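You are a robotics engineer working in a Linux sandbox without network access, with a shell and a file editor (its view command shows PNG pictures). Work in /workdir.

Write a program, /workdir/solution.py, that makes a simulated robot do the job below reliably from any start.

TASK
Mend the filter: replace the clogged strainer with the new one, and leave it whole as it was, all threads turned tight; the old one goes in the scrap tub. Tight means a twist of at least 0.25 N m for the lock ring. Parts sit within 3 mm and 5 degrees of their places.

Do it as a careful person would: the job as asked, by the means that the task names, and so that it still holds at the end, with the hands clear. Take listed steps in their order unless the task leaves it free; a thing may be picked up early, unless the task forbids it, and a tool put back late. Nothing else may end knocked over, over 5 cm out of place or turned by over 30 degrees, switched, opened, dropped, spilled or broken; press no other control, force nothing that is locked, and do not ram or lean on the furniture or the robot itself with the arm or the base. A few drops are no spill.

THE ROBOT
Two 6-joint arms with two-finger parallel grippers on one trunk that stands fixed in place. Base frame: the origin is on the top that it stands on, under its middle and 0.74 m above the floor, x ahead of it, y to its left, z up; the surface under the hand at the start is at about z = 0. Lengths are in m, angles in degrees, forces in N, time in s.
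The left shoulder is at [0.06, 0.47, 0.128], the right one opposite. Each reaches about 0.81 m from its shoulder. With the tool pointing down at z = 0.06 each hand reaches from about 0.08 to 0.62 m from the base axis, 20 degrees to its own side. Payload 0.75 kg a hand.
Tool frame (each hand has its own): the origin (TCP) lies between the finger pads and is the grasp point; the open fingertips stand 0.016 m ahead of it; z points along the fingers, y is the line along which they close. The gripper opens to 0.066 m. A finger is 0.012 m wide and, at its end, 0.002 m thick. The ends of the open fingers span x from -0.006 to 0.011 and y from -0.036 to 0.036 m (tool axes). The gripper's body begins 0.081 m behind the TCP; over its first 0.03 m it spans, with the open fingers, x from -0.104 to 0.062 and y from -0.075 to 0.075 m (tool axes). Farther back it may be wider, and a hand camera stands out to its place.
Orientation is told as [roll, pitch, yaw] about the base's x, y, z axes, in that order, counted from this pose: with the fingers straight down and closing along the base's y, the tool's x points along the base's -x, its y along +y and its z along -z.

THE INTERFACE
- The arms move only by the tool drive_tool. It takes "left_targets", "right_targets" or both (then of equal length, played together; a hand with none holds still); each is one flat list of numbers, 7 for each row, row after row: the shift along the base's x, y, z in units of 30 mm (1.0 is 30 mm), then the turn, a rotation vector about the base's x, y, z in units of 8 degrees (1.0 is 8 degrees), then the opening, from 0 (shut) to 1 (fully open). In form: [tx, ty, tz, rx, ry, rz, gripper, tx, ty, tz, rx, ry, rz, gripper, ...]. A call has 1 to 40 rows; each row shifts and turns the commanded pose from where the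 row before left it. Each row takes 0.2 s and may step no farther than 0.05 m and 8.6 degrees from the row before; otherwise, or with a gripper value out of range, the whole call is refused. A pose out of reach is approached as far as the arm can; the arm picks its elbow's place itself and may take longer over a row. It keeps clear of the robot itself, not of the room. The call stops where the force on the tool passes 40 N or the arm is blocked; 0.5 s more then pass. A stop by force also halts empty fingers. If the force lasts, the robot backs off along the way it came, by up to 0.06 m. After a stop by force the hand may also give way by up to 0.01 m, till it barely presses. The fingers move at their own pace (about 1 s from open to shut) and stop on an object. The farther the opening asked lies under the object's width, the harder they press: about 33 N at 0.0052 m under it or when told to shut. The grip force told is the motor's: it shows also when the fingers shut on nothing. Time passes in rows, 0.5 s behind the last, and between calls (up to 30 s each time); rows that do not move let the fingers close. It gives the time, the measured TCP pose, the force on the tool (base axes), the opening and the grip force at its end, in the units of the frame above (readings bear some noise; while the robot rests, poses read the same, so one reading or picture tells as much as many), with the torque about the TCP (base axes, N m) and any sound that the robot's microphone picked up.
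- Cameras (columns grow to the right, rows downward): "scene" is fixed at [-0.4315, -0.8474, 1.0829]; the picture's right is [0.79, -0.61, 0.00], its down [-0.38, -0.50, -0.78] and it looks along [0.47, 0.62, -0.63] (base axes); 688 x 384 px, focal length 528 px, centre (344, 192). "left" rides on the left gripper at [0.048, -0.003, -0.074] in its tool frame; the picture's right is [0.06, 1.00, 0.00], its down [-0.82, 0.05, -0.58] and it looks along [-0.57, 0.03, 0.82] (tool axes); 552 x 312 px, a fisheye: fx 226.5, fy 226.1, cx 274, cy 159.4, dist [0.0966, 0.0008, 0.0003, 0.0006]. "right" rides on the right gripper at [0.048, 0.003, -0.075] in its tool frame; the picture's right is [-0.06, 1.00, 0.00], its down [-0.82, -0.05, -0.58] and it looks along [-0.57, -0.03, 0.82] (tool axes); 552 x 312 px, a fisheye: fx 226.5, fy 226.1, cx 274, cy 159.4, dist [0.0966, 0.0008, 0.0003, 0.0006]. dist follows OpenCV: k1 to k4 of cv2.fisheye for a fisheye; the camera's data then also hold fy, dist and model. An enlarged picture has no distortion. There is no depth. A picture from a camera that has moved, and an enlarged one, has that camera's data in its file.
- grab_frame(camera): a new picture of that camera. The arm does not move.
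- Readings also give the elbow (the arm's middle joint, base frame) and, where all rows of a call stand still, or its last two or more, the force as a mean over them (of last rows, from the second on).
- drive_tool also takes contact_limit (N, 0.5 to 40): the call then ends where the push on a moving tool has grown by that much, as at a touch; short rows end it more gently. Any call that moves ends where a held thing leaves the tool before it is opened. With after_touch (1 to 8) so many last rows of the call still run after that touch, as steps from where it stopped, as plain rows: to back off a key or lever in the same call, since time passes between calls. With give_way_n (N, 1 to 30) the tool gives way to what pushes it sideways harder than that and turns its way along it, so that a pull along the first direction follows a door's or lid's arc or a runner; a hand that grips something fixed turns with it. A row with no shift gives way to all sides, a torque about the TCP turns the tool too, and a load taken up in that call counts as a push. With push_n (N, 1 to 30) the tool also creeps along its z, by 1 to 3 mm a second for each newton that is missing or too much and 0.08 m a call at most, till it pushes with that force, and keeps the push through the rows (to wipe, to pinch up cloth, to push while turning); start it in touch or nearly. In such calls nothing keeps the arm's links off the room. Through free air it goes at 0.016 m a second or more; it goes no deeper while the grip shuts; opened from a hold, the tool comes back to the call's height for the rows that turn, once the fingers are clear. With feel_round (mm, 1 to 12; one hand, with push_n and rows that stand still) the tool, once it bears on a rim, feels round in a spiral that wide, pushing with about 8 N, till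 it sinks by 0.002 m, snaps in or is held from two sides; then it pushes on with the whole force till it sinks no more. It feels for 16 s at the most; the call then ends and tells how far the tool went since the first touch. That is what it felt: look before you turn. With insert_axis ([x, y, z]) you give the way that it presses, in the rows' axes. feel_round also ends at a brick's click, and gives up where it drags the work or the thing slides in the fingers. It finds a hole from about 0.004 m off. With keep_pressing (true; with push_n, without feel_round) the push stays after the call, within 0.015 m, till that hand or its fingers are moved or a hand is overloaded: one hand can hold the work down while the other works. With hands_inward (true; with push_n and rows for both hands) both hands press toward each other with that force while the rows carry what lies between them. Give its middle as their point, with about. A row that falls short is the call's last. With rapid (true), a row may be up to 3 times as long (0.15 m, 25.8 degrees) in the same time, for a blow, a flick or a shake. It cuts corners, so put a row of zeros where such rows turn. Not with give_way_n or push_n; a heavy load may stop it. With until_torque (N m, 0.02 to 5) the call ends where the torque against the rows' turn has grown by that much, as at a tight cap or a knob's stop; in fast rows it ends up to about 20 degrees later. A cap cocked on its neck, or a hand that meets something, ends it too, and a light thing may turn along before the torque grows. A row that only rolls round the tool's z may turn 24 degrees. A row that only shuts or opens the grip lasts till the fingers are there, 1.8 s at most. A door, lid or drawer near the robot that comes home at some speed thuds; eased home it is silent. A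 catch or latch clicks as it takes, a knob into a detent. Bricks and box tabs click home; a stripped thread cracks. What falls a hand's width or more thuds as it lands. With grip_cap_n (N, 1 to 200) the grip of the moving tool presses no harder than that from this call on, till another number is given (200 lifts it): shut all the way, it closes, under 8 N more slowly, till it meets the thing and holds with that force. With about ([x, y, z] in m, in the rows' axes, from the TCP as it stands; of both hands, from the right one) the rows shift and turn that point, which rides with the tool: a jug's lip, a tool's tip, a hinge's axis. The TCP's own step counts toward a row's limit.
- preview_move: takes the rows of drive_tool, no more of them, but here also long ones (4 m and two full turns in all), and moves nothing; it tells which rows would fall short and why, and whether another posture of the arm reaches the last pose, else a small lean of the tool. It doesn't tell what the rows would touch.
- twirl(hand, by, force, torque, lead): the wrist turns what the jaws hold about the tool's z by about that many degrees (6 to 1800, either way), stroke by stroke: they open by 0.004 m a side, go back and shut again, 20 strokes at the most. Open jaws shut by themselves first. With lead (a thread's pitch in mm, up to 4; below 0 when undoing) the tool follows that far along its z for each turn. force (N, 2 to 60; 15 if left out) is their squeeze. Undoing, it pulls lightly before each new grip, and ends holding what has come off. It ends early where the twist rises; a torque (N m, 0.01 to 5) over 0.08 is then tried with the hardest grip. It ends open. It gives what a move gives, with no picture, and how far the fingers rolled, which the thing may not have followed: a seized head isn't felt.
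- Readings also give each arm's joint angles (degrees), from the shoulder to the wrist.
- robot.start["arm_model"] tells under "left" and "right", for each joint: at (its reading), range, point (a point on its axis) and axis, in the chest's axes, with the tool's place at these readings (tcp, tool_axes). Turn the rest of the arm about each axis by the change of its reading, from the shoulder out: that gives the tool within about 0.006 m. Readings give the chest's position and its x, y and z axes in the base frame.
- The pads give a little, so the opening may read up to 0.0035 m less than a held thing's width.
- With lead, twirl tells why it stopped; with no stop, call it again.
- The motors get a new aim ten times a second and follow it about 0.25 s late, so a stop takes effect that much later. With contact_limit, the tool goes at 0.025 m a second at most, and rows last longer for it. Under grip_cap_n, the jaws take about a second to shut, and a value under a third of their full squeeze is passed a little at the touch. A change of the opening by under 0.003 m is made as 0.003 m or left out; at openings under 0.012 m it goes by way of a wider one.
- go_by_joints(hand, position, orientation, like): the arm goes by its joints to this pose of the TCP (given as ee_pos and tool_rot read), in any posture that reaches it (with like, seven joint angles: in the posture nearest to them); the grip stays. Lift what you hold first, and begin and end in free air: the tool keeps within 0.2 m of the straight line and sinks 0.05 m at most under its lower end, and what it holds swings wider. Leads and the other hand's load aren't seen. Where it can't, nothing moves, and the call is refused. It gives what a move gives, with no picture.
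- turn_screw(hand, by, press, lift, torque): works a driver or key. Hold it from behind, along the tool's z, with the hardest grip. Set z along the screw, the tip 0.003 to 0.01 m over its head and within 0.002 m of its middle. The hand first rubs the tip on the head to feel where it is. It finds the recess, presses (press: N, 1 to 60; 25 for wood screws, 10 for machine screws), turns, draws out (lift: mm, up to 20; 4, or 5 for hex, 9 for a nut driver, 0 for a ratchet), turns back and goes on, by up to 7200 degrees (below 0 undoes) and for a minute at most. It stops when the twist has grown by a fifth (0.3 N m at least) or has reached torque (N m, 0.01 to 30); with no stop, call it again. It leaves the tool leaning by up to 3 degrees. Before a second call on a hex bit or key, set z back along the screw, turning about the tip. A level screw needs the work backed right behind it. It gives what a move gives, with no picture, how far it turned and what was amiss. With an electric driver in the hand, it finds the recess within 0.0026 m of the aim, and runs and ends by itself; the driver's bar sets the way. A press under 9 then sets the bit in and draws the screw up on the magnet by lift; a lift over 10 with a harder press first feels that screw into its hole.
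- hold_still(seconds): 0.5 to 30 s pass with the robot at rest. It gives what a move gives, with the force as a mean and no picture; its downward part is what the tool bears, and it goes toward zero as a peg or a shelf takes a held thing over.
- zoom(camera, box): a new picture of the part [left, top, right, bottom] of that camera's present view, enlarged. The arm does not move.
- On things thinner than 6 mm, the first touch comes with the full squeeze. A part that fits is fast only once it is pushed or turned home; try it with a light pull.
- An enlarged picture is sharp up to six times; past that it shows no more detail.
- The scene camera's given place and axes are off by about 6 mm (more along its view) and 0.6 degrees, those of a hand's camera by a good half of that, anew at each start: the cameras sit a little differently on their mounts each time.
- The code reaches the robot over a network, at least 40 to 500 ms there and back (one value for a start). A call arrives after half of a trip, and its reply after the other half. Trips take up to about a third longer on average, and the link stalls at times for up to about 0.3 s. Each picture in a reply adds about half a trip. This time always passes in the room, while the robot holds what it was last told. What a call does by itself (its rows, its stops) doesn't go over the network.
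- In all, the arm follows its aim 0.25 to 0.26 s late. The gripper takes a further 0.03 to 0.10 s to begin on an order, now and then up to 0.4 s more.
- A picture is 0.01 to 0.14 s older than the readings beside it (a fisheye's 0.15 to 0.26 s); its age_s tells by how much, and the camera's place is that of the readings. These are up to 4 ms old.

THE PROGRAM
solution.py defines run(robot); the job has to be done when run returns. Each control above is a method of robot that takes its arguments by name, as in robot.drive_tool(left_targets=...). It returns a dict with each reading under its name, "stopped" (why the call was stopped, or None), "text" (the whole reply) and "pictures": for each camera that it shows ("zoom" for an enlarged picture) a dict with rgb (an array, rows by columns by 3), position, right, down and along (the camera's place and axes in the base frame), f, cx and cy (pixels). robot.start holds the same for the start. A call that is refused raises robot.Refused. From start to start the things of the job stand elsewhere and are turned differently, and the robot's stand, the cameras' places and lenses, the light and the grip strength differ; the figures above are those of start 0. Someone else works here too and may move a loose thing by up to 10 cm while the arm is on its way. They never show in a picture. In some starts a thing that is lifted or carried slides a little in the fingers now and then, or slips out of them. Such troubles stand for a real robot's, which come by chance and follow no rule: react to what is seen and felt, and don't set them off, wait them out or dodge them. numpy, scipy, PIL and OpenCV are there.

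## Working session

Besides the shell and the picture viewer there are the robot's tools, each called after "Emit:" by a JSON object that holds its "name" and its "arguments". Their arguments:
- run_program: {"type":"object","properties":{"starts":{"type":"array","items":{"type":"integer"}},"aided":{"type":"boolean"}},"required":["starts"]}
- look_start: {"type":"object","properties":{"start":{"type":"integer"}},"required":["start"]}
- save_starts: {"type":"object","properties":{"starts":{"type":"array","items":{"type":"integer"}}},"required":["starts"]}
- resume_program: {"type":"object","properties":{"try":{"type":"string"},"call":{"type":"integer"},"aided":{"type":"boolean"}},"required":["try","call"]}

Start 0 reads:
time_s: 0.0
left_ee_pos: [0.2973, 0.4095, 0.3426]
left_tool_rot: [0.2, 1.0, 0.0]
left_force: [0.1, 0.7, -1.3]
left_ft_torque: [-0.03, -0.01, -0.03]
left_opening: 0.066
left_finger_force: 0.0
left_joint angles: [14.2, -17.0, 0.0, 85.5, 0.1, 112.5, 14.2]
left_elbow: [0.0301, 0.478, 0.4319]
right_ee_pos: [0.3002, -0.4705, 0.3243]
right_tool_rot: [-0.1, 1.0, -0.3]
right_force: [-0.1, -0.7, -0.3]
right_ft_torque: [0.04, -0.04, 0.01]
right_opening: 0.066
right_finger_force: 0.1
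right_joint angles: [0.0, -19.1, 0.0, 91.0, -0.1, 109.1, 0.2]
right_elbow: [0.0179, -0.4699, 0.4311]
chest position: [0.0, -0.0, 0.128]
chest axes: [[1.0, 0.0, 0.0], [0.0, 1.0, 0.0], [0.0, 0.0, 1.0]]
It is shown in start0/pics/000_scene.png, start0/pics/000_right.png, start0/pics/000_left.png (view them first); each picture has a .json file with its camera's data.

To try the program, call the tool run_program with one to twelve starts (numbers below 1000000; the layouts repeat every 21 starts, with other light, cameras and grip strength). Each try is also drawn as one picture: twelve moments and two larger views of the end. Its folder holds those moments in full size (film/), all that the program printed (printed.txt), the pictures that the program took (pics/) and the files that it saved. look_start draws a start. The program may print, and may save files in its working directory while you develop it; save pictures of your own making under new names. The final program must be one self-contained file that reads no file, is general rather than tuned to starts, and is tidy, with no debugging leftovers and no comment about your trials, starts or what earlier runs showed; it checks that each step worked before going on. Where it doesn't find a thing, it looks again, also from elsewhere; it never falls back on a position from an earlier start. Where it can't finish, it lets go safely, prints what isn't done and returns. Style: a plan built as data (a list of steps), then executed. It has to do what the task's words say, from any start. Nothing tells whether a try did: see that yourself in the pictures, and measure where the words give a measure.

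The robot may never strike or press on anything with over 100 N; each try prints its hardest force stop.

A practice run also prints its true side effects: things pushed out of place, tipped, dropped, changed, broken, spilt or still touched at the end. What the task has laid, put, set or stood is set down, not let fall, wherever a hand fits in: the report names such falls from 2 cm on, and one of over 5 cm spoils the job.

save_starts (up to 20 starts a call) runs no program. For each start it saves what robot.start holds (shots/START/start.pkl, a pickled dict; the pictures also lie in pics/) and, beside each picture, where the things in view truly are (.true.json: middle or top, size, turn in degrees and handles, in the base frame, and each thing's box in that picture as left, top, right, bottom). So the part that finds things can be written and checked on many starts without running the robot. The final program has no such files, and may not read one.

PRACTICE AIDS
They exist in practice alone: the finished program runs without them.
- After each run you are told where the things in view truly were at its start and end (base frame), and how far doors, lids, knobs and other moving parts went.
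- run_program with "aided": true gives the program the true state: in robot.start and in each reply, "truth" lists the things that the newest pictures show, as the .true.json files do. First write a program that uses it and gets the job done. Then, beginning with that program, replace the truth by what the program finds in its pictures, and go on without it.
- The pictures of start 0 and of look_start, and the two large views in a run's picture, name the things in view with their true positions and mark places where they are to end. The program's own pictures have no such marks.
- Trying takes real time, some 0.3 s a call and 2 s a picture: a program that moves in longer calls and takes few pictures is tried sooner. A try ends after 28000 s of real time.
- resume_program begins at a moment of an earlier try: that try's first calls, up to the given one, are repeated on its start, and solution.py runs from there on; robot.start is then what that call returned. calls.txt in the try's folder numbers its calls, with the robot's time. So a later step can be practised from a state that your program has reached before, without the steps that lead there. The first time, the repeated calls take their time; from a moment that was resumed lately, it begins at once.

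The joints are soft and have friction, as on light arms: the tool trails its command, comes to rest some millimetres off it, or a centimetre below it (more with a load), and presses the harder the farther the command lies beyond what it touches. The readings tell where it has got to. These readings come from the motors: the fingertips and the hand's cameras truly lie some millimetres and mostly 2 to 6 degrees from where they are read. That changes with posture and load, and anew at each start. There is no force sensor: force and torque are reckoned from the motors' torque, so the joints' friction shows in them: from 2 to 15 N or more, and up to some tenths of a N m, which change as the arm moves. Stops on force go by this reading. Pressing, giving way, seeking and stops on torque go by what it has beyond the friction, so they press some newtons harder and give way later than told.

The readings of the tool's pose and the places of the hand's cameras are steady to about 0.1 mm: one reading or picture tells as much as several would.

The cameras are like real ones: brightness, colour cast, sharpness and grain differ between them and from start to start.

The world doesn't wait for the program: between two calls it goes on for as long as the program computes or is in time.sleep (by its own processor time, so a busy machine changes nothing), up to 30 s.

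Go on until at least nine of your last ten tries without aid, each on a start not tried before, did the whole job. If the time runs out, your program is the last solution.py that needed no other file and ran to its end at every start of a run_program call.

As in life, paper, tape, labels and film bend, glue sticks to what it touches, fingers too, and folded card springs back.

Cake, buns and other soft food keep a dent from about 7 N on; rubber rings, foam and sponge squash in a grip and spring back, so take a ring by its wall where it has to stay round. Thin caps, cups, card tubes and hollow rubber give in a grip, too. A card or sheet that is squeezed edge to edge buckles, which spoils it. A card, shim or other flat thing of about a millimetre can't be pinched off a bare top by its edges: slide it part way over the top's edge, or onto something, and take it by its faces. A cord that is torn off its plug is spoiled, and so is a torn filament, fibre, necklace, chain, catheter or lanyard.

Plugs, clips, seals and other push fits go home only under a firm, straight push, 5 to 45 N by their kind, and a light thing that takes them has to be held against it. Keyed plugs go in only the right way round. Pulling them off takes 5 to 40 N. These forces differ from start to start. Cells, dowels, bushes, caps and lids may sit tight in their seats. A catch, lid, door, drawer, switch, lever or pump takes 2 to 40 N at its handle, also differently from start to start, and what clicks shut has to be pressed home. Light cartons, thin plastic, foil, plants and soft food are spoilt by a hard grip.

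```bash
cd /workdir; ls -laR . | head -50; for f in start0/pics/*.json; do echo $f; cat $f; echo; done; nproc; free -g; python3 -c "import cv2, scipy, numpy; print(cv2.__version__, scipy.__version__, numpy.__version__)"
```

```text
.:
total 16
drwxr-xr-x  4 agent agent 4096 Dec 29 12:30 .
drwxr-xr-x 22 root  root  4096 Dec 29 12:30 ..
drwxr-xr-x  2 agent agent 4096 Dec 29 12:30 pics
drwxr-xr-x  3 agent agent 4096 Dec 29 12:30 start0

./pics:
total 8
drwxr-xr-x 2 agent agent 4096 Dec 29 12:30 .
drwxr-xr-x 4 agent agent 4096 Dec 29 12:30 ..

./start0:
total 12
drwxr-xr-x 3 agent agent 4096 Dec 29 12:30 .
drwxr-xr-x 4 agent agent 4096 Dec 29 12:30 ..
drwxr-xr-x 2 agent agent 4096 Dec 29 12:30 pics

./start0/pics:
total 896
drwxr-xr-x 2 agent agent   4096 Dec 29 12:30 .
drwxr-xr-x 3 agent agent   4096 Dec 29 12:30 ..
-rw-r--r-- 1 agent agent    272 Jan  1  1970 000_left.json
-rw-r--r-- 1 agent agent 245942 Jan  1  1970 000_left.png
-rw-r--r-- 1 agent agent    275 Jan  1  1970 000_right.json
-rw-r--r-- 1 agent agent 210972 Jan  1  1970 000_right.png
-rw-r--r-- 1 agent agent    200 Jan  1  1970 000_scene.json
-rw-r--r-- 1 agent agent 434081 Jan  1  1970 000_scene.png
start0/pics/000_left.json
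{"position": [0.2505, 0.4059, 0.4179], "right": [-0.0588, 0.9983, 0.0046], "down": [0.8257, 0.046, 0.5623], "along": [0.5611, 0.0369, -0.8269], "f": 226.5, "cx": 274.0, "cy": 159.4, "fy": 226.1, "dist": [0.0966, 0.0008, 0.0003, 0.0006], "model": "fisheye", "age_s": 0.251}
start0/pics/000_right.json
{"position": [0.2525, -0.4675, 0.3996], "right": [0.065, 0.9979, -0.0023], "down": [0.8256, -0.0525, 0.5618], "along": [0.5605, -0.0385, -0.8273], "f": 226.5, "cx": 274.0, "cy": 159.4, "fy": 226.1, "dist": [0.0966, 0.0008, 0.0003, 0.0006], "model": "fisheye", "age_s": 0.186}
start0/pics/000_scene.json
{"position": [-0.4315, -0.8474, 1.0829], "right": [0.7933, -0.6088, 0.0], "down": [-0.3841, -0.5005, -0.7759], "along": [0.4723, 0.6155, -0.6309], "f": 527.5, "cx": 344.0, "cy": 192.0, "age_s": 0.091}
2
               total        used        free      shared  buff/cache   available
Mem:               3           0           3           0           0           3
Swap:              0           0           0
4.12.0 1.16.1 2.3.5
```

View /workdir/start0/pics/000_scene.png

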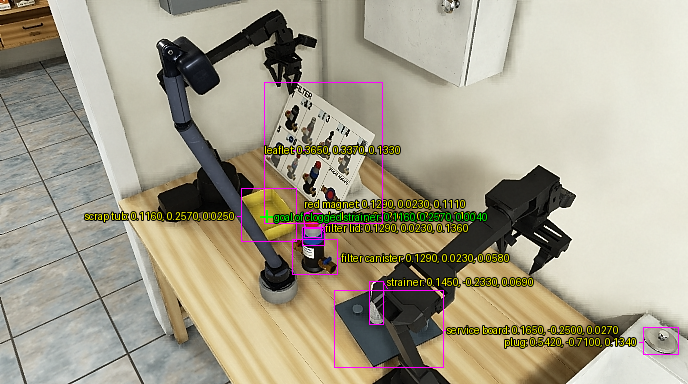

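View /workdir/start0/pics/000_right.png

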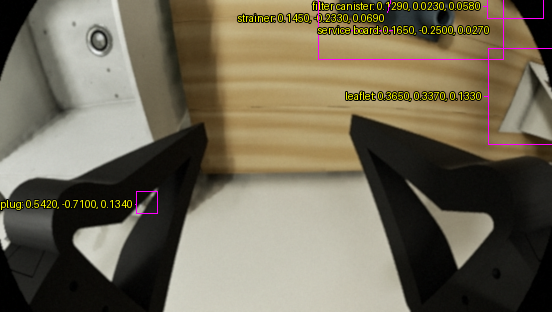

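View /workdir/start0/pics/000_left.png

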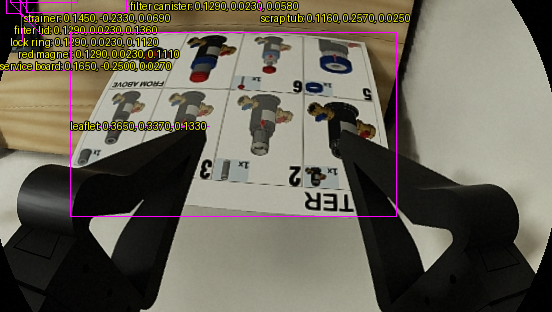

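Emit:
{"name": "save_starts", "arguments": {"starts": [0,1,2,3,4,5,6,7,8,9,10,11,12,13,14,15,16,17,18,19]}}

```text
shots/0: start.pkl, pics/000_scene.true.json, pics/000_right.true.json, pics/000_left.true.json
shots/1: start.pkl, pics/000_scene.true.json, pics/000_right.true.json, pics/000_left.true.json
shots/2: start.pkl, pics/000_scene.true.json, pics/000_right.true.json, pics/000_left.true.json
shots/3: start.pkl, pics/000_scene.true.json, pics/000_right.true.json, pics/000_left.true.json
shots/4: start.pkl, pics/000_scene.true.json, pics/000_right.true.json, pics/000_left.true.json
shots/5: start.pkl, pics/000_scene.true.json, pics/000_right.true.json, pics/000_left.true.json
shots/6: start.pkl, pics/000_scene.true.json, pics/000_right.true.json, pics/000_left.true.json
shots/7: start.pkl, pics/000_scene.true.json, pics/000_right.true.json, pics/000_left.true.json
shots/8: start.pkl, pics/000_scene.true.json, pics/000_right.true.json, pics/000_left.true.json
shots/9: start.pkl, pics/000_scene.true.json, pics/000_right.true.json, pics/000_left.true.json
shots/10: start.pkl, pics/000_scene.true.json, pics/000_right.true.json, pics/000_left.true.json
shots/11: start.pkl, pics/000_scene.true.json, pics/000_right.true.json, pics/000_left.true.json
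shots/12: start.pkl, pics/000_scene.true.json, pics/000_right.true.json, pics/000_left.true.json
shots/13: start.pkl, pics/000_scene.true.json, pics/000_right.true.json, pics/000_left.true.json
shots/14: start.pkl, pics/000_scene.true.json, pics/000_right.true.json, pics/000_left.true.json
shots/15: start.pkl, pics/000_scene.true.json, pics/000_right.true.json, pics/000_left.true.json
shots/16: start.pkl, pics/000_scene.true.json, pics/000_right.true.json, pics/000_left.true.json
shots/17: start.pkl, pics/000_scene.true.json, pics/000_right.true.json, pics/000_left.true.json
shots/18: start.pkl, pics/000_scene.true.json, pics/000_right.true.json, pics/000_left.true.json
shots/19: start.pkl, pics/000_scene.true.json, pics/000_right.true.json, pics/000_left.true.json
```

```bash
cd /workdir; ls shots/0 shots/0/pics; cat shots/0/pics/000_scene.true.json; echo; python3 -c "
import pickle
d=pickle.load(open('shots/0/start.pkl','rb'))
for k,v in d.items():
    if k=='pictures':
        for c,p in v.items(): print(c,{kk:(vv.shape if kk=='rgb' else vv) for kk,vv in p.items()})
    else: print(k,':',v)
"
```

```text
shots/0:
pics
start.pkl

shots/0/pics:
000_left.json
000_left.png
000_left.true.json
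000_right.json
000_right.png
000_right.true.json
000_scene.json
000_scene.png
000_scene.true.json
{"time_s": 0.0, "things": [{"name": "filter canister", "centre": [0.129, 0.023, 0.058], "size": [0.144, 0.072, 0.116], "yaw": -78.0, "tilt": 0, "foot_top_z": [0.0, 0.116], "box": [292, 239, 337, 274]}, {"name": "strainer", "centre": [0.145, -0.233, 0.069], "size": [0.037, 0.037, 0.12], "yaw": -163.0, "tilt": 0, "foot_top_z": [0.009, 0.129], "box": [369, 281, 383, 324]}, {"name": "filter lid", "centre": [0.129, 0.023, 0.136], "size": [0.05, 0.05, 0.039], "yaw": -78.0, "tilt": 0, "foot_top_z": [0.116, 0.155], "box": [304, 223, 321, 237]}, {"name": "lock ring", "centre": [0.129, 0.023, 0.112], "size": [0.06, 0.06, 0.021], "yaw": -78.0, "tilt": 0, "foot_top_z": [0.102, 0.123], "box": [302, 227, 324, 245]}, {"name": "red magnet", "centre": [0.129, 0.023, 0.111], "size": [0.043, 0.043, 0.122], "yaw": -78.0, "tilt": 0, "foot_top_z": [0.05, 0.172], "box": [304, 213, 321, 228]}, {"name": "scrap tub", "top": [0.116, 0.257, 0.004], "size": [0.164, 0.104], "yaw": -95.0}, {"name": "leaflet", "centre": [0.365, 0.337, 0.133], "size": [0.42, 0.193, 0.265], "yaw": -90.0, "tilt": 0, "foot_top_z": [0.0, 0.265], "box": [264, 82, 382, 223]}, {"name": "plug", "centre": [0.542, -0.71, 0.134], "size": [0.068, 0.068, 0.027], "yaw": -90.0, "tilt": 0, "foot_top_z": [0.12, 0.147], "handles": [[0.542, -0.71, 0.143]], "box": [643, 327, 678, 354]}, {"name": "scrap tub", "centre": [0.116, 0.257, 0.025], "size": [0.18, 0.12, 0.05], "yaw": -95.0, "tilt": 0, "foot_top_z": [0.0, 0.05], "box": [241, 188, 296, 241]}, {"name": "service board", "centre": [0.165, -0.25, 0.027], "size": [0.2, 0.2, 0.054], "yaw": -98.0, "tilt": 0, "foot_top_z": [0.0, 0.054], "box": [334, 290, 443, 367]}]}
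stopped : None
text : time_s: 0.0
left_ee_pos: [0.2973, 0.4095, 0.3426]
left_tool_rot: [0.2, 1.0, 0.0]
left_force: [0.1, 0.7, -1.3]
left_ft_torque: [-0.03, -0.01, -0.03]
left_opening: 0.066
left_finger_force: 0.0
left_joint angles: [14.2, -17.0, 0.0, 85.5, 0.1, 112.5, 14.2]
left_elbow: [0.0301, 0.478, 0.4319]
right_ee_pos: [0.3002, -0.4705, 0.3243]
right_tool_rot: [-0.1, 1.0, -0.3]
right_force: [-0.1, -0.7, -0.3]
right_ft_torque: [0.04, -0.04, 0.01]
right_opening: 0.066
right_finger_force: 0.1
right_joint angles: [0.0, -19.1, 0.0, 91.0, -0.1, 109.1, 0.2]
right_elbow: [0.0179, -0.4699, 0.4311]
chest position: [0.0, -0.0, 0.128]
chest axes: [[1.0, 0.0, 0.0], [0.0, 1.0, 0.0], [0.0, 0.0, 1.0]]
time_s : 0.0
left_ee_pos : [0.2973, 0.4095, 0.3426]
left_tool_rot : [0.2, 1.0, 0.0]
left_force : [0.1, 0.7, -1.3]
left_ft_torque : [-0.03, -0.01, -0.03]
left_opening : 0.066
left_finger_force : 0.0
left_joint angles : [14.2, -17.0, 0.0, 85.5, 0.1, 112.5, 14.2]
left_elbow : [0.0301, 0.478, 0.4319]
right_ee_pos : [0.3002, -0.4705, 0.3243]
right_tool_rot : [-0.1, 1.0, -0.3]
right_force : [-0.1, -0.7, -0.3]
right_ft_torque : [0.04, -0.04, 0.01]
right_opening : 0.066
right_finger_force : 0.1
right_joint angles : [0.0, -19.1, 0.0, 91.0, -0.1, 109.1, 0.2]
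right_elbow : [0.0179, -0.4699, 0.4311]
chest position : [0.0, -0.0, 0.128]
chest axes : [[1.0, 0.0, 0.0], [0.0, 1.0, 0.0], [0.0, 0.0, 1.0]]
scene {'position': array([-0.4315, -0.8474,  1.0829]), 'right': array([ 0.7933, -0.6088,  0.    ]), 'down': array([-0.3841, -0.5005, -0.7759]), 'along': array([ 0.4723,  0.6155, -0.6309]), 'f': 527.5, 'cx': 344.0, 'cy': 192.0, 'age_s': 0.091, 'rgb': (384, 688, 3)}
right {'position': array([ 0.2525, -0.4675,  0.3996]), 'right': array([ 0.065 ,  0.9979, -0.0023]), 'down': array([ 0.8256, -0.0525,  0.5618]), 'along': array([ 0.5605, -0.0385, -0.8273]), 'f': 226.5, 'cx': 274.0, 'cy': 159.4, 'fy': 226.1, 'dist': array([0.0966, 0.0008, 0.0003, 0.0006]), 'model': 'fisheye', 'age_s': 0.186, 'rgb': (312, 552, 3)}
left {'position': array([0.2505, 0.4059, 0.4179]), 'right': array([-0.0588,  0.9983,  0.0046]), 'down': array([0.8257, 0.046 , 0.5623]), 'along': array([ 0.5611,  0.0369, -0.8269]), 'f': 226.5, 'cx': 274.0, 'cy': 159.4, 'fy': 226.1, 'dist': array([0.0966, 0.0008, 0.0003, 0.0006]), 'model': 'fisheye', 'age_s': 0.251, 'rgb': (312, 552, 3)}
arm_model : {'left': {'at': [14.22, -16.98, 0.01, 85.48, 0.1, 112.51, 14.22], 'range': [[-175.0, 175.0], [-104.0, 70.0], [0.0, 0.0], [2.0, 178.0], [-175.0, 175.0], [-105.0, 126.0], [-175.0, 175.0]], 'point': [[0.06, 0.47, -0.048], [0.06, 0.47, 0.0], [0.06, 0.47, 0.0], [0.0303, 0.4775, 0.3043], [0.2107, 0.4318, 0.3776], [0.3008, 0.409, 0.4143], [0.299, 0.4093, 0.3096]], 'axis': [[0.0, 0.0, -1.0], [0.2456, 0.9694, 0.0], [0.0, 0.0, 0.0], [0.2456, 0.9694, 0.0], [-0.9019, 0.2285, -0.3665], [0.2462, 0.9692, -0.0016], [0.0175, -0.0028, 0.9998]], 'slides': [False, False, False, False, False, False, False], 'tcp': [0.2974, 0.4095, 0.2146], 'tool_axes': [[-0.9999, -0.0002, 0.0167], [-0.0002, 1.0, 0.0028], [-0.0167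, 0.0028, -0.9999]]}, 'right': {'at': [0.03, -19.06, 0.0, 91.03, -0.13, 109.06, 0.2], 'range': [[-175.0, 175.0], [-104.0, 70.0], [0.0, 0.0], [2.0, 178.0], [-175.0, 175.0], [-105.0, 126.0], [-175.0, 175.0]], 'point': [[0.06, -0.47, -0.048], [0.06, -0.47, 0.0], [0.06, -0.47, 0.0], [0.0183, -0.47, 0.303], [0.2085, -0.4699, 0.3649], [0.3036, -0.4699, 0.3959], [0.3017, -0.4701, 0.2911]], 'axis': [[0.0, 0.0, 1.0], [-0.0005, 1.0, 0.0], [0.0, 0.0, 0.0], [-0.0005, 1.0, 0.0], [0.9509, 0.0005, 0.3094], [0.0002, 1.0, -0.0021], [-0.0181, -0.0021, -0.9998]], 'slides': [False, False, False, False, False, False, False], 'tcp': [0.3001, -0.4703, 0.1962], 'tool_axes': [[-0.9998, 0.0045, 0.0173], [0.0045, 1.0, -0.0022], [-0.0173, -0.0021, -0.9998]]}}
```

```bash
cd /workdir; mkdir -p w; python3 -c "
import pickle, numpy as np, cv2
ims=[]
for s in range(20):
    d=pickle.load(open(f'shots/{s}/start.pkl','rb'))
    im=d['pictures']['scene']['rgb'][:,:,::-1].copy()
    cv2.putText(im,str(s),(5,25),0,1,(0,0,255),2)
    ims.append(im)
for k in range(0,20,6):
    g=ims[k:k+6]
    while len(g)<6: g.append(g[0]*0)
    cv2.imwrite(f'w/sc{k}.png',np.vstack([np.hstack(g[i:i+2]) for i in (0,2,4)]))
"
```

```text
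(no output)
```

View /workdir/w/sc0.png

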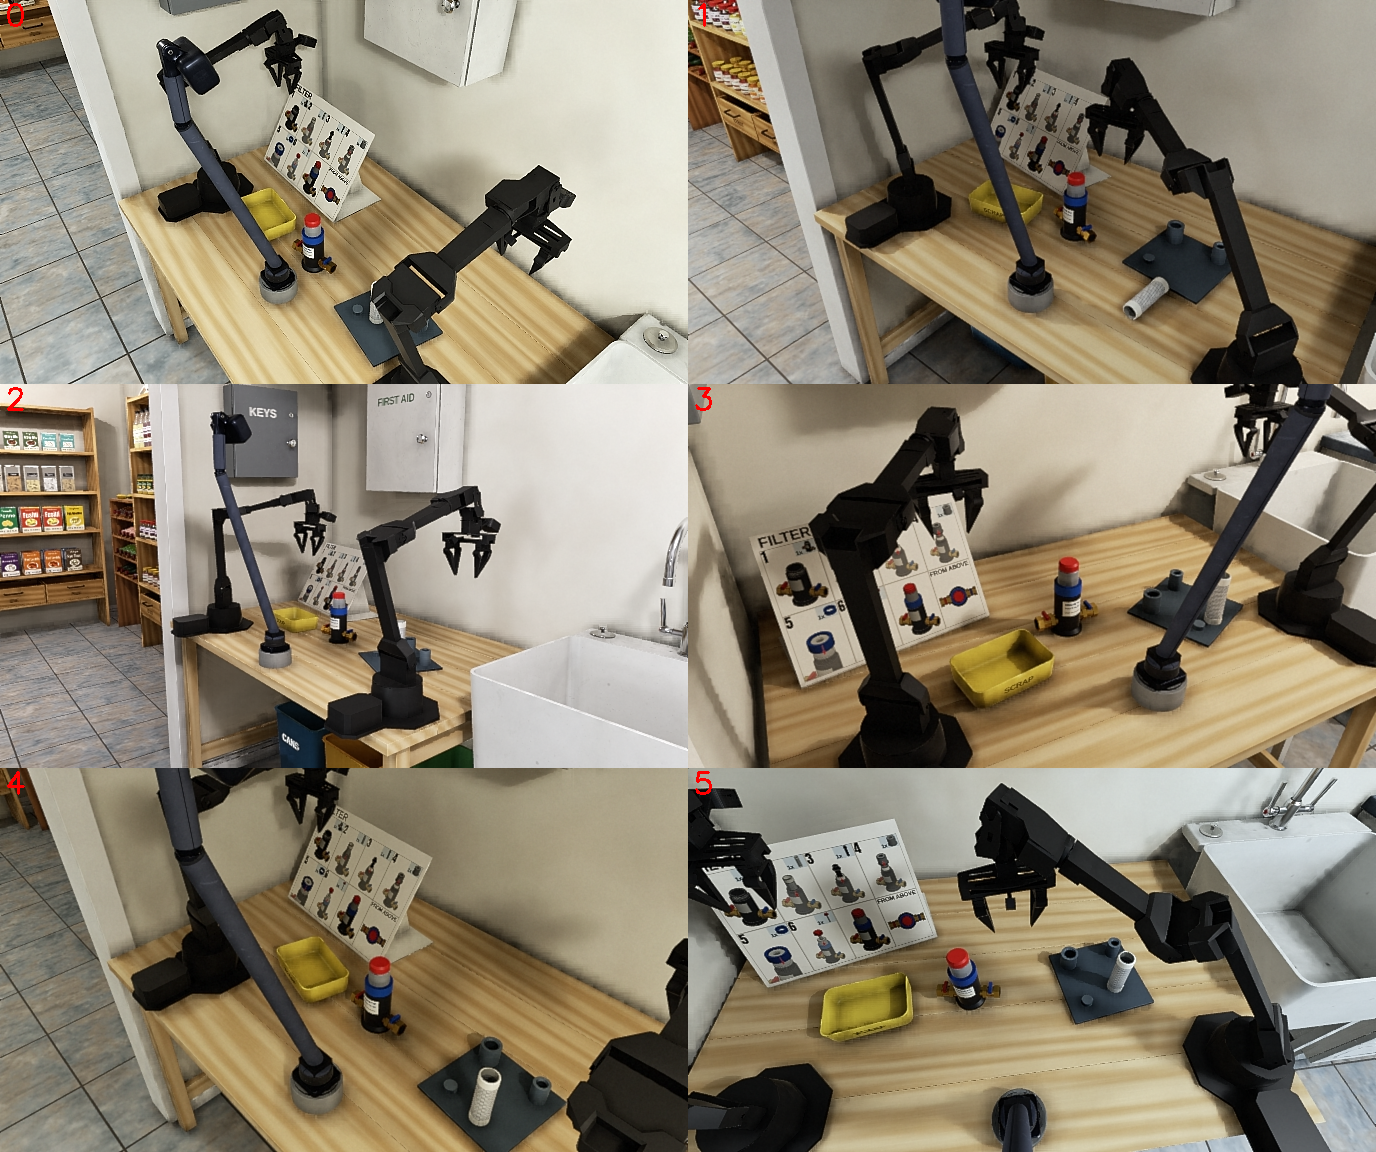

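```bash
cd /workdir; python3 -c "
import json,pickle
for s in range(20):
    T={}
    for c in ('scene','left','right'):
        for t in json.load(open(f'shots/{s}/pics/000_{c}.true.json'))['things']:
            if 'centre' in t: T[t['name']]=t
    d=pickle.load(open(f'shots/{s}/start.pkl','rb'))
    print(s, d['pictures']['scene']['position'], d['left_ee_pos'], d['right_ee_pos'])
    print('   ', ' | '.join(f\"{n}:{t['centre']} {t['yaw']:.0f}\" for n,t in T.items() if n not in('filter lid','lock ring','red magnet')))
    print('   ', [ (T[n]['size'],T[n]['foot_top_z']) for n in ('filter canister','strainer') if n in T])
"
```

```text
0 [-0.4315 -0.8474  1.0829] [0.2973, 0.4095, 0.3426] [0.3002, -0.4705, 0.3243]
    filter canister:[0.129, 0.023, 0.058] -78 | strainer:[0.145, -0.233, 0.069] -163 | leaflet:[0.365, 0.337, 0.133] -90 | plug:[0.542, -0.71, 0.134] -90 | scrap tub:[0.116, 0.257, 0.025] -95 | service board:[0.165, -0.25, 0.027] -98
    [([0.144, 0.072, 0.116], [0.0, 0.116]), ([0.037, 0.037, 0.12], [0.009, 0.129])]
1 [-0.6618 -0.5519  0.8007] [0.2902, 0.3018, 0.3358] [0.2874, -0.0144, 0.2451]
    filter canister:[0.254, 0.066, 0.058] -108 | strainer:[0.141, -0.206, 0.018] 85 | service board:[0.315, -0.204, 0.027] -96 | scrap tub:[0.221, 0.273, 0.025] -81 | leaflet:[0.514, 0.375, 0.133] -103
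    [([0.144, 0.072, 0.116], [0.0, 0.116]), ([0.037, 0.037, 0.12], [-0.005, 0.041])]
2 [-0.8019 -1.3435  0.5614] [0.2783, 0.2191, 0.3027] [0.3003, -0.47, 0.3241]
    filter canister:[0.291, 0.056, 0.058] -81 | strainer:[0.312, -0.221, 0.069] 66 | scrap tub:[0.273, 0.308, 0.025] -94 | service board:[0.305, -0.227, 0.027] -112 | leaflet:[0.574, 0.426, 0.133] -99
    [([0.144, 0.072, 0.116], [0.0, 0.116]), ([0.037, 0.037, 0.12], [0.009, 0.129])]
3 [-0.5583  0.5417  0.7138] [0.3036, 0.2881, 0.2791] [0.3, -0.4694, 0.3239]
    filter canister:[0.257, 0.055, 0.058] -93 | strainer:[0.124, -0.248, 0.069] -157 | leaflet:[0.436, 0.415, 0.133] -81 | scrap tub:[0.169, 0.248, 0.025] -82 | plug:[0.592, -0.66, 0.134] -90 | service board:[0.191, -0.229, 0.027] -66
    [([0.144, 0.072, 0.116], [0.0, 0.116]), ([0.037, 0.037, 0.12], [0.009, 0.129])]
4 [-0.3938 -0.5002  0.8391] [0.3827, 0.4516, 0.292] [0.3001, -0.4694, 0.324]
    filter canister:[0.222, 0.054, 0.058] -91 | strainer:[0.176, -0.25, 0.069] -149 | leaflet:[0.469, 0.374, 0.133] -97 | scrap tub:[0.217, 0.269, 0.025] -105 | service board:[0.238, -0.234, 0.027] -96 | plug:[0.642, -0.66, 0.134] -90
    [([0.144, 0.072, 0.116], [0.0, 0.116]), ([0.037, 0.037, 0.12], [0.009, 0.129])]
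5 [-0.0851 -0.0098  0.6529] [0.322, 0.3889, 0.313] [0.2869, -0.0157, 0.2452]
    filter canister:[0.281, 0.09, 0.058] -99 | strainer:[0.261, -0.259, 0.069] -50 | leaflet:[0.516, 0.407, 0.133] -75 | scrap tub:[0.27, 0.314, 0.025] -81 | service board:[0.292, -0.228, 0.027] -81
    [([0.144, 0.072, 0.116], [0.0, 0.116]), ([0.037, 0.037, 0.12], [0.009, 0.129])]
6 [-0.5502 -0.8124  0.8231] [0.2708, 0.2284, 0.3093] [0.2843, -0.0364, 0.2454]
    filter canister:[0.199, 0.03, 0.058] -88 | strainer:[0.103, -0.276, 0.069] -33 | leaflet:[0.403, 0.369, 0.133] -89 | scrap tub:[0.122, 0.223, 0.025] -89 | service board:[0.147, -0.25, 0.027] -81
    [([0.144, 0.072, 0.116], [0.0, 0.116]), ([0.037, 0.037, 0.12], [0.009, 0.129])]
7 [-0.8094 -0.9271  1.1477] [0.3047, 0.179, 0.2474] [0.3423, -0.081, 0.2454]
    filter canister:[0.304, -0.009, 0.058] -79 | strainer:[0.179, -0.322, 0.069] -34 | scrap tub:[0.214, 0.261, 0.025] -83 | leaflet:[0.449, 0.373, 0.133] -103 | service board:[0.263, -0.277, 0.027] -86
    [([0.144, 0.072, 0.116], [0.0, 0.116]), ([0.037, 0.037, 0.12], [0.009, 0.129])]
8 [-0.3599 -0.5506  0.7759] [0.3231, 0.2664, 0.2847] [0.3001, -0.47, 0.3242]
    filter canister:[0.28, 0.07, 0.058] -95 | strainer:[0.248, -0.226, 0.069] 9 | scrap tub:[0.27, 0.298, 0.025] -108 | leaflet:[0.598, 0.413, 0.133] -90 | service board:[0.341, -0.233, 0.027] -109
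    [([0.144, 0.072, 0.116], [0.0, 0.116]), ([0.037, 0.037, 0.12], [0.009, 0.129])]
9 [-0.2367 -0.6019  0.8466] [0.2662, 0.3242, 0.3413] [0.3004, -0.4692, 0.3243]
    filter canister:[0.273, 0.076, 0.058] -94 | strainer:[0.307, -0.178, 0.069] -13 | scrap tub:[0.263, 0.296, 0.025] -85 | leaflet:[0.491, 0.416, 0.133] -93 | service board:[0.294, -0.219, 0.027] -114
    [([0.144, 0.072, 0.116], [0.0, 0.116]), ([0.037, 0.037, 0.12], [0.009, 0.129])]
10 [-0.28    0.5939  0.7914] [0.2989, 0.1891, 0.247] [0.3451, -0.0657, 0.2452]
    filter canister:[0.212, -0.009, 0.058] -109 | strainer:[0.094, -0.252, 0.069] -154 | leaflet:[0.351, 0.317, 0.133] -87 | scrap tub:[0.118, 0.206, 0.025] -88 | service board:[0.16, -0.257, 0.027] -99
    [([0.144, 0.072, 0.116], [0.0, 0.116]), ([0.037, 0.037, 0.12], [0.009, 0.129])]
11 [-0.7191 -0.6806  0.6151] [0.327, 0.3007, 0.2482] [0.2874, -0.012, 0.2461]
    filter canister:[0.185, 0.019, 0.058] -100 | strainer:[0.244, -0.223, 0.069] -159 | leaflet:[0.438, 0.342, 0.133] -106 | scrap tub:[0.169, 0.239, 0.025] -98 | service board:[0.212, -0.242, 0.027] -91
    [([0.144, 0.072, 0.116], [0.0, 0.116]), ([0.037, 0.037, 0.12], [0.009, 0.129])]
12 [-0.2717  0.5479  0.9542] [0.2725, 0.3847, 0.3271] [0.3002, -0.4701, 0.3211]
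    filter canister:[0.186, 0.079, 0.058] -86 | strainer:[0.032, -0.245, 0.019] -93 | leaflet:[0.425, 0.358, 0.133] -96 | scrap tub:[0.163, 0.283, 0.025] -85 | service board:[0.217, -0.235, 0.027] -92 | plug:[0.592, -0.66, 0.134] -90
    [([0.144, 0.072, 0.116], [0.0, 0.116]), ([0.037, 0.037, 0.12], [-0.006, 0.043])]
13 [-0.5859 -0.7397  1.0772] [0.3253, 0.4122, 0.3333] [0.3001, -0.4698, 0.3241]
    filter canister:[0.139, 0.024, 0.058] -102 | strainer:[0.113, -0.302, 0.069] -94 | leaflet:[0.393, 0.355, 0.133] -89 | plug:[0.542, -0.71, 0.134] -90 | service board:[0.159, -0.253, 0.027] -81 | scrap tub:[0.114, 0.243, 0.025] -97
    [([0.144, 0.072, 0.116], [0.0, 0.116]), ([0.037, 0.037, 0.12], [0.009, 0.129])]
14 [-0.8002 -0.6226  0.8777] [0.3068, 0.2855, 0.3305] [0.3005, -0.47, 0.3245]
    filter canister:[0.317, 0.078, 0.058] -76 | strainer:[0.172, -0.122, 0.069] -165 | scrap tub:[0.214, 0.304, 0.025] -72 | leaflet:[0.479, 0.426, 0.133] -108 | service board:[0.25, -0.2, 0.027] -92 | plug:[0.642, -0.66, 0.134] -90
    [([0.144, 0.072, 0.116], [0.0, 0.116]), ([0.037, 0.037, 0.12], [0.009, 0.129])]
15 [-0.1024 -0.0066  0.6367] [0.3287, 0.3797, 0.2489] [0.2877, -0.0158, 0.246]
    filter canister:[0.27, 0.091, 0.058] -91 | strainer:[0.122, -0.258, 0.019] 99 | scrap tub:[0.274, 0.298, 0.025] -96 | leaflet:[0.552, 0.379, 0.133] -106 | service board:[0.309, -0.222, 0.027] -84
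    [([0.144, 0.072, 0.116], [0.0, 0.116]), ([0.037, 0.037, 0.12], [0.0, 0.037])]
16 [-0.4153 -0.4208  0.5421] [0.3402, 0.2432, 0.2478] [0.345, -0.0694, 0.2452]
    filter canister:[0.223, 0.004, 0.058] -92 | strainer:[0.287, -0.189, 0.069] -40 | leaflet:[0.455, 0.38, 0.133] -101 | scrap tub:[0.224, 0.221, 0.025] -83 | service board:[0.266, -0.255, 0.027] -89
    [([0.144, 0.072, 0.116], [0.0, 0.116]), ([0.037, 0.037, 0.12], [0.009, 0.129])]
17 [-0.7724 -0.5933  0.6773] [0.3136, 0.2771, 0.2788] [0.3479, -0.0517, 0.2454]
    filter canister:[0.234, 0.041, 0.058] -96 | strainer:[0.213, -0.26, 0.069] 58 | leaflet:[0.448, 0.344, 0.133] -98 | scrap tub:[0.21, 0.265, 0.025] -115 | service board:[0.31, -0.255, 0.027] -92
    [([0.144, 0.072, 0.116], [0.0, 0.116]), ([0.037, 0.037, 0.12], [0.009, 0.129])]
18 [-0.3611 -0.2583  0.726 ] [0.3415, 0.2418, 0.2478] [0.2776, -0.073, 0.2749]
    filter canister:[0.245, 0.008, 0.058] -73 | strainer:[0.31, -0.084, 0.018] 167 | leaflet:[0.444, 0.383, 0.133] -100 | scrap tub:[0.213, 0.219, 0.025] -79 | service board:[0.24, -0.247, 0.027] -89
    [([0.144, 0.072, 0.116], [0.0, 0.116]), ([0.037, 0.037, 0.12], [-0.005, 0.041])]
19 [-0.4872 -0.7451  0.376 ] [0.2633, 0.3773, 0.3622] [0.3006, -0.4694, 0.3245]
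    filter canister:[0.199, 0.066, 0.058] -80 | strainer:[0.122, -0.245, 0.069] -60 | leaflet:[0.46, 0.421, 0.133] -98 | scrap tub:[0.168, 0.271, 0.025] -84 | plug:[0.592, -0.66, 0.134] -90 | service board:[0.205, -0.23, 0.027] -99
    [([0.144, 0.072, 0.116], [0.0, 0.116]), ([0.037, 0.037, 0.12], [0.009, 0.129])]
```

View /workdir/w/sc6.png

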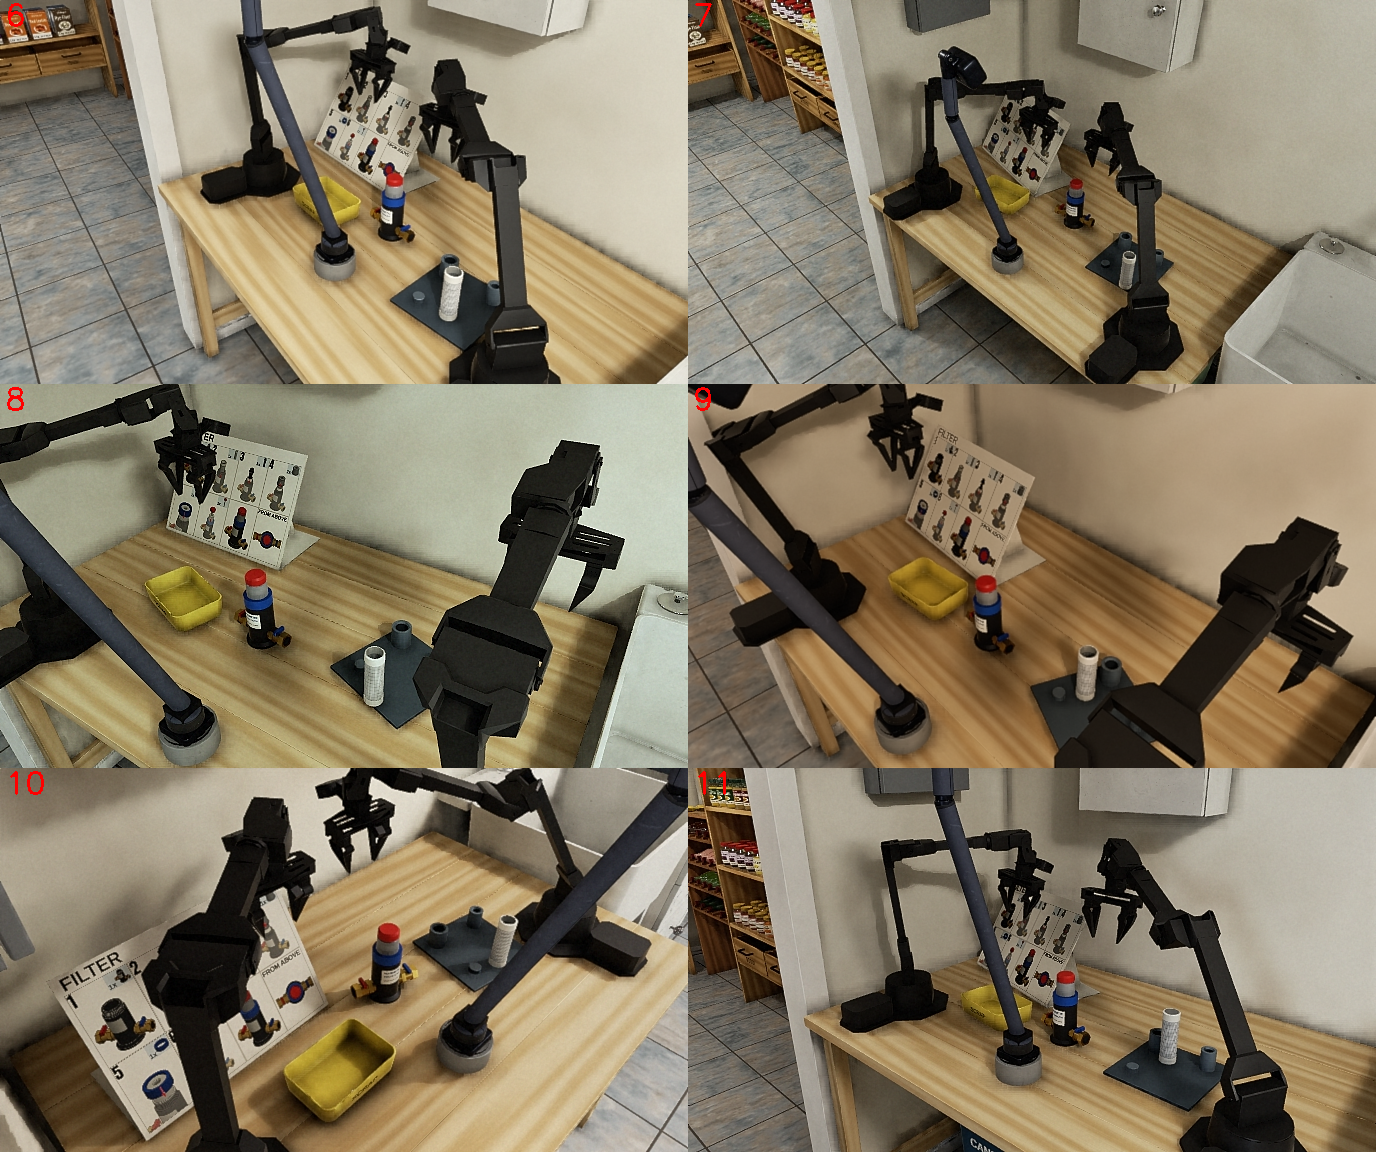

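View /workdir/w/sc12.png

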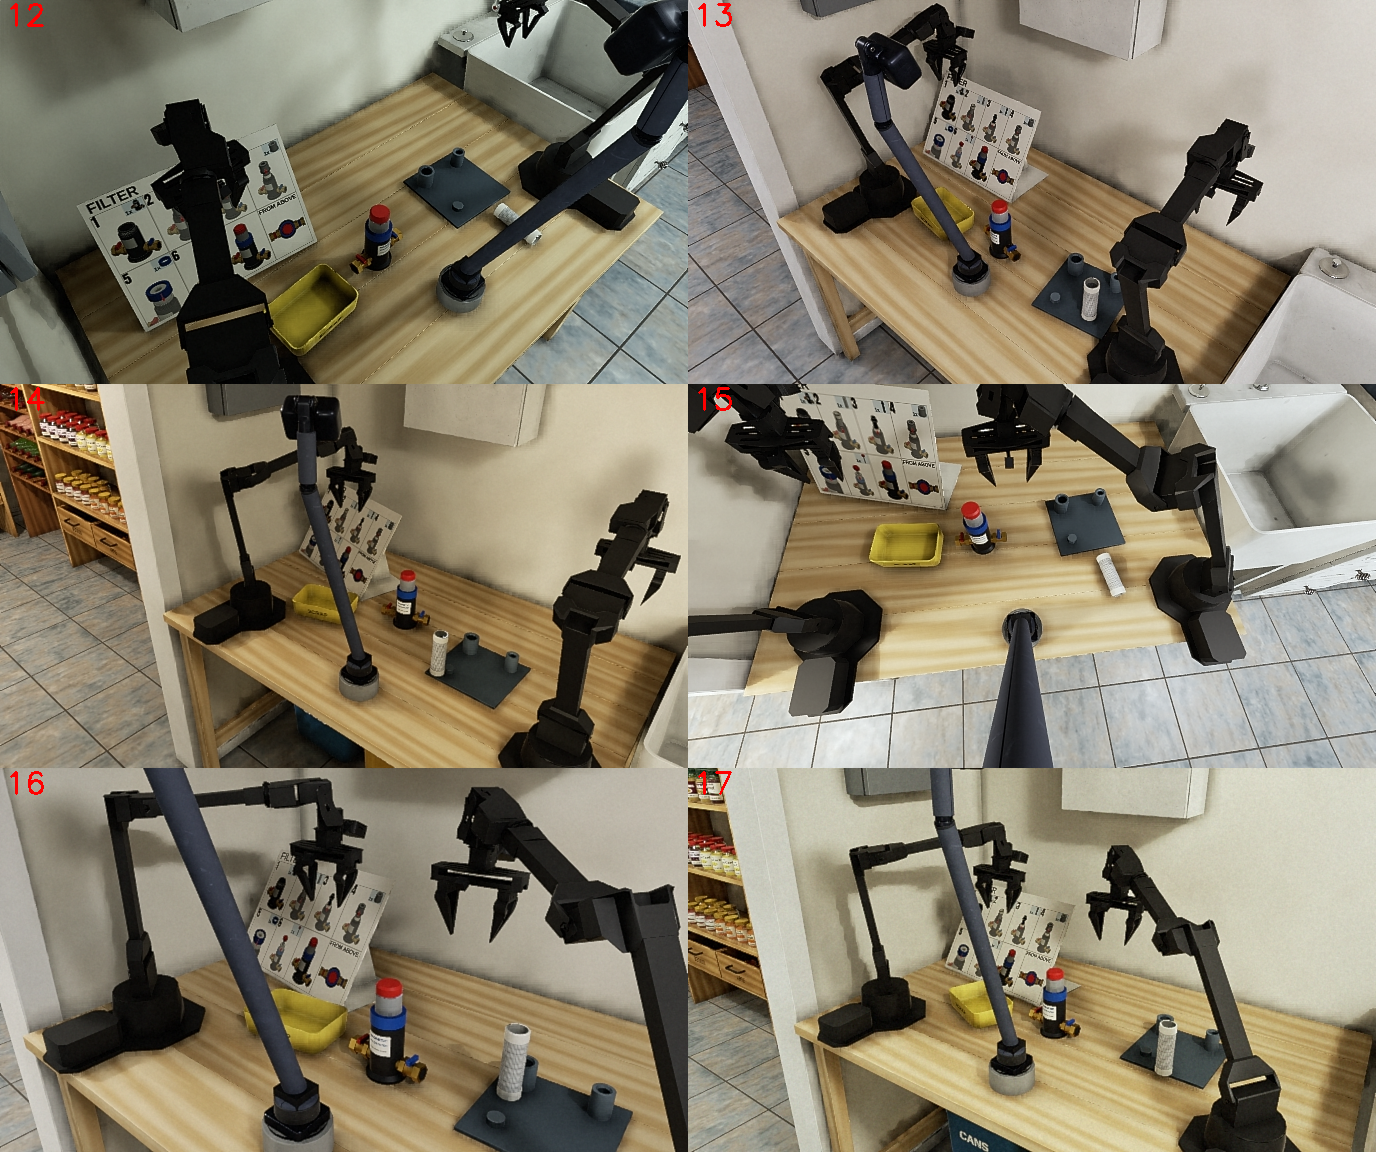

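```bash
cd /workdir; cat > solution.py <<'EOF'
import numpy as np, cv2, pickle
def run(robot):
    T={t['name']:t for t in robot.start['truth']['things']} if isinstance(robot.start['truth'],dict) else None
    print(robot.start['truth'])
    def z(box):
        r=robot.zoom(camera='scene',box=box)
        print(r['text'], {k:(v.shape if k=='rgb' else v) for k,v in r['pictures']['zoom'].items()})
    z([10,50,130,135]); z([120,50,250,135]); z([10,130,140,225]); z([130,115,260,210])
    z([220,165,330,255]); z([350,160,480,260])
EOF
```

```text
(no output)
```

Emit:
{"name": "run_program", "arguments": {"starts": [5], "aided": true}}

```text
start 5: the program ran to its end; ended at 1 s after 6 calls; force stops 0; side effects: none; picture: runs/002_start5/film.png
truly, at the start (base frame, m): filter canister middle [0.281, 0.09, 0.058], turned -99.0 degrees; strainer middle [0.261, -0.259, 0.069], turned -50.0 degrees; filter lid middle [0.281, 0.09, 0.136], turned -99.0 degrees; lock ring middle [0.281, 0.09, 0.112], turned -99.0 degrees; red magnet middle [0.281, 0.09, 0.111], turned -99.0 degrees; scrap tub top [0.27, 0.314, 0.004], turned -81.0 degrees; leaflet middle [0.516, 0.407, 0.133], turned -75.0 degrees; scrap tub middle [0.27, 0.314, 0.025], turned -81.0 degrees; service board middle [0.292, -0.228, 0.027], turned -81.0 degrees
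truly, at the end (base frame, m): filter canister middle [0.281, 0.09, 0.058], turned -99.0 degrees; strainer middle [0.261, -0.259, 0.069], turned -50.0 degrees; filter lid middle [0.281, 0.09, 0.136], turned -99.0 degrees; lock ring middle [0.281, 0.09, 0.112], turned -99.0 degrees; red magnet middle [0.281, 0.09, 0.111], turned -99.0 degrees; scrap tub top [0.27, 0.314, 0.004], turned -81.0 degrees; leaflet middle [0.516, 0.407, 0.133], turned -75.0 degrees; scrap tub middle [0.27, 0.314, 0.025], turned -81.0 degrees; service board middle [0.292, -0.228, 0.027], turned -81.0 degrees
 [0.102, 0.123]}, {'name': 'red magnet', 'centre': [0.281, 0.09, 0.111], 'size': [0.043, 0.043, 0.122], 'yaw': -99.0, 'tilt': 0, 'foot_top_z': [0.05, 0.172]}, {'name': 'scrap tub', 'top': [0.27, 0.314, 0.004], 'size': [0.164, 0.104], 'yaw': -81.0}, {'name': 'leaflet', 'centre': [0.516, 0.407, 0.133], 'size': [0.42, 0.193, 0.265], 'yaw': -75.0, 'tilt': 0, 'foot_top_z': [0.0, 0.265]}, {'name': 'scrap tub', 'centre': [0.27, 0.314, 0.025], 'size': [0.18, 0.12, 0.05], 'yaw': -81.0, 'tilt': 0, 'foot_top_z': [0.0, 0.05]}, {'name': 'service board', 'centre': [0.292, -0.228, 0.027], 'size': [0.2, 0.2, 0.054], 'yaw': -81.0, 'tilt': 0, 'foot_top_z': [0.0, 0.054]}]
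4.52 times; it has an f, cx and cy of its own {'position': array([-0.0851, -0.0098,  0.6529]), 'right': array([-0.1305, -0.9914,  0.    ]), 'down': array([-0.8114,  0.1068, -0.5747]), 'along': array([ 0.5697, -0.075 , -0.8184]), 'f': 1362.5, 'cx': 1554.1, 'cy': 641.5, 'age_s': 0.025, 'rgb': (384, 688, 3)}
4.52 times; it has an f, cx and cy of its own {'position': array([-0.0851, -0.0098,  0.6529]), 'right': array([-0.1305, -0.9914,  0.    ]), 'down': array([-0.8114,  0.1068, -0.5747]), 'along': array([ 0.5697, -0.075 , -0.8184]), 'f': 1362.5, 'cx': 1062.3, 'cy': 641.5, 'age_s': 0.032, 'rgb': (384, 688, 3)}
4.04 times; it has an f, cx and cy of its own {'position': array([-0.0851, -0.0098,  0.6529]), 'right': array([-0.1305, -0.9914,  0.    ]), 'down': array([-0.8114,  0.1068, -0.5747]), 'along': array([ 0.5697, -0.075 , -0.8184]), 'f': 1219.1, 'cx': 1390.5, 'cy': 250.6, 'age_s': 0.029, 'rgb': (384, 688, 3)}
4.04 times; it has an f, cx and cy of its own {'position': array([-0.0851, -0.0098,  0.6529]), 'right': array([-0.1305, -0.9914,  0.    ]), 'down': array([-0.8114,  0.1068, -0.5747]), 'along': array([ 0.5697, -0.075 , -0.8184]), 'f': 1219.1, 'cx': 946.3, 'cy': 311.2, 'age_s': 0.037, 'rgb': (384, 688, 3)}
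4.27 times; it has an f, cx and cy of its own {'position': array([-0.0851, -0.0098,  0.6529]), 'right': array([-0.1305, -0.9914,  0.    ]), 'down': array([-0.8114,  0.1068, -0.5747]), 'along': array([ 0.5697, -0.075 , -0.8184]), 'f': 1286.8, 'cx': 638.4, 'cy': 115.2, 'age_s': 0.044, 'rgb': (384, 688, 3)}
3.84 times; it has an f, cx and cy of its own {'position': array([-0.0851, -0.0098,  0.6529]), 'right': array([-0.1305, -0.9914,  0.    ]), 'down': array([-0.8114,  0.1068, -0.5747]), 'along': array([ 0.5697, -0.075 , -0.8184]), 'f': 1158.1, 'cx': 71.4, 'cy': 122.9, 'age_s': 0.041, 'rgb': (384, 688, 3)}
```

```bash
cd /workdir; ls -R runs | head -60; cat runs/002_start5/calls.txt; python3 -c "
import cv2,glob,numpy as np
f=sorted(glob.glob('runs/002_start5/pics/*zoom*.png'))
print(f)
g=[cv2.imread(x) for x in f]
cv2.imwrite('w/a.png',np.vstack([np.hstack(g[i:i+2]) for i in (0,2,4)]))
"
```

```text
runs:
002_start5

runs/002_start5:
calls.txt
film
film.png
pics
printed.txt
solution.py

runs/002_start5/film:
00_0s.png
01_0s.png
02_0s.png
03_0s.png
04_0s.png
05_0s.png
06_1s.png
07_1s.png
08_1s.png
09_1s.png
10_1s.png
11_1s.png

runs/002_start5/pics:
000_left.json
000_left.png
000_right.json
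000_right.png
000_scene.json
000_scene.png
001_zoom.json
001_zoom.png
002_zoom.json
002_zoom.png
003_zoom.json
003_zoom.png
004_zoom.json
004_zoom.png
005_zoom.json
005_zoom.png
006_zoom.json
006_zoom.png
1 0.1 s zoom
2 0.2 s zoom
3 0.3 s zoom
4 0.5 s zoom
5 0.6 s zoom
6 0.8 s zoom
['runs/002_start5/pics/001_zoom.png', 'runs/002_start5/pics/002_zoom.png', 'runs/002_start5/pics/003_zoom.png', 'runs/002_start5/pics/004_zoom.png', 'runs/002_start5/pics/005_zoom.png', 'runs/002_start5/pics/006_zoom.png']
```

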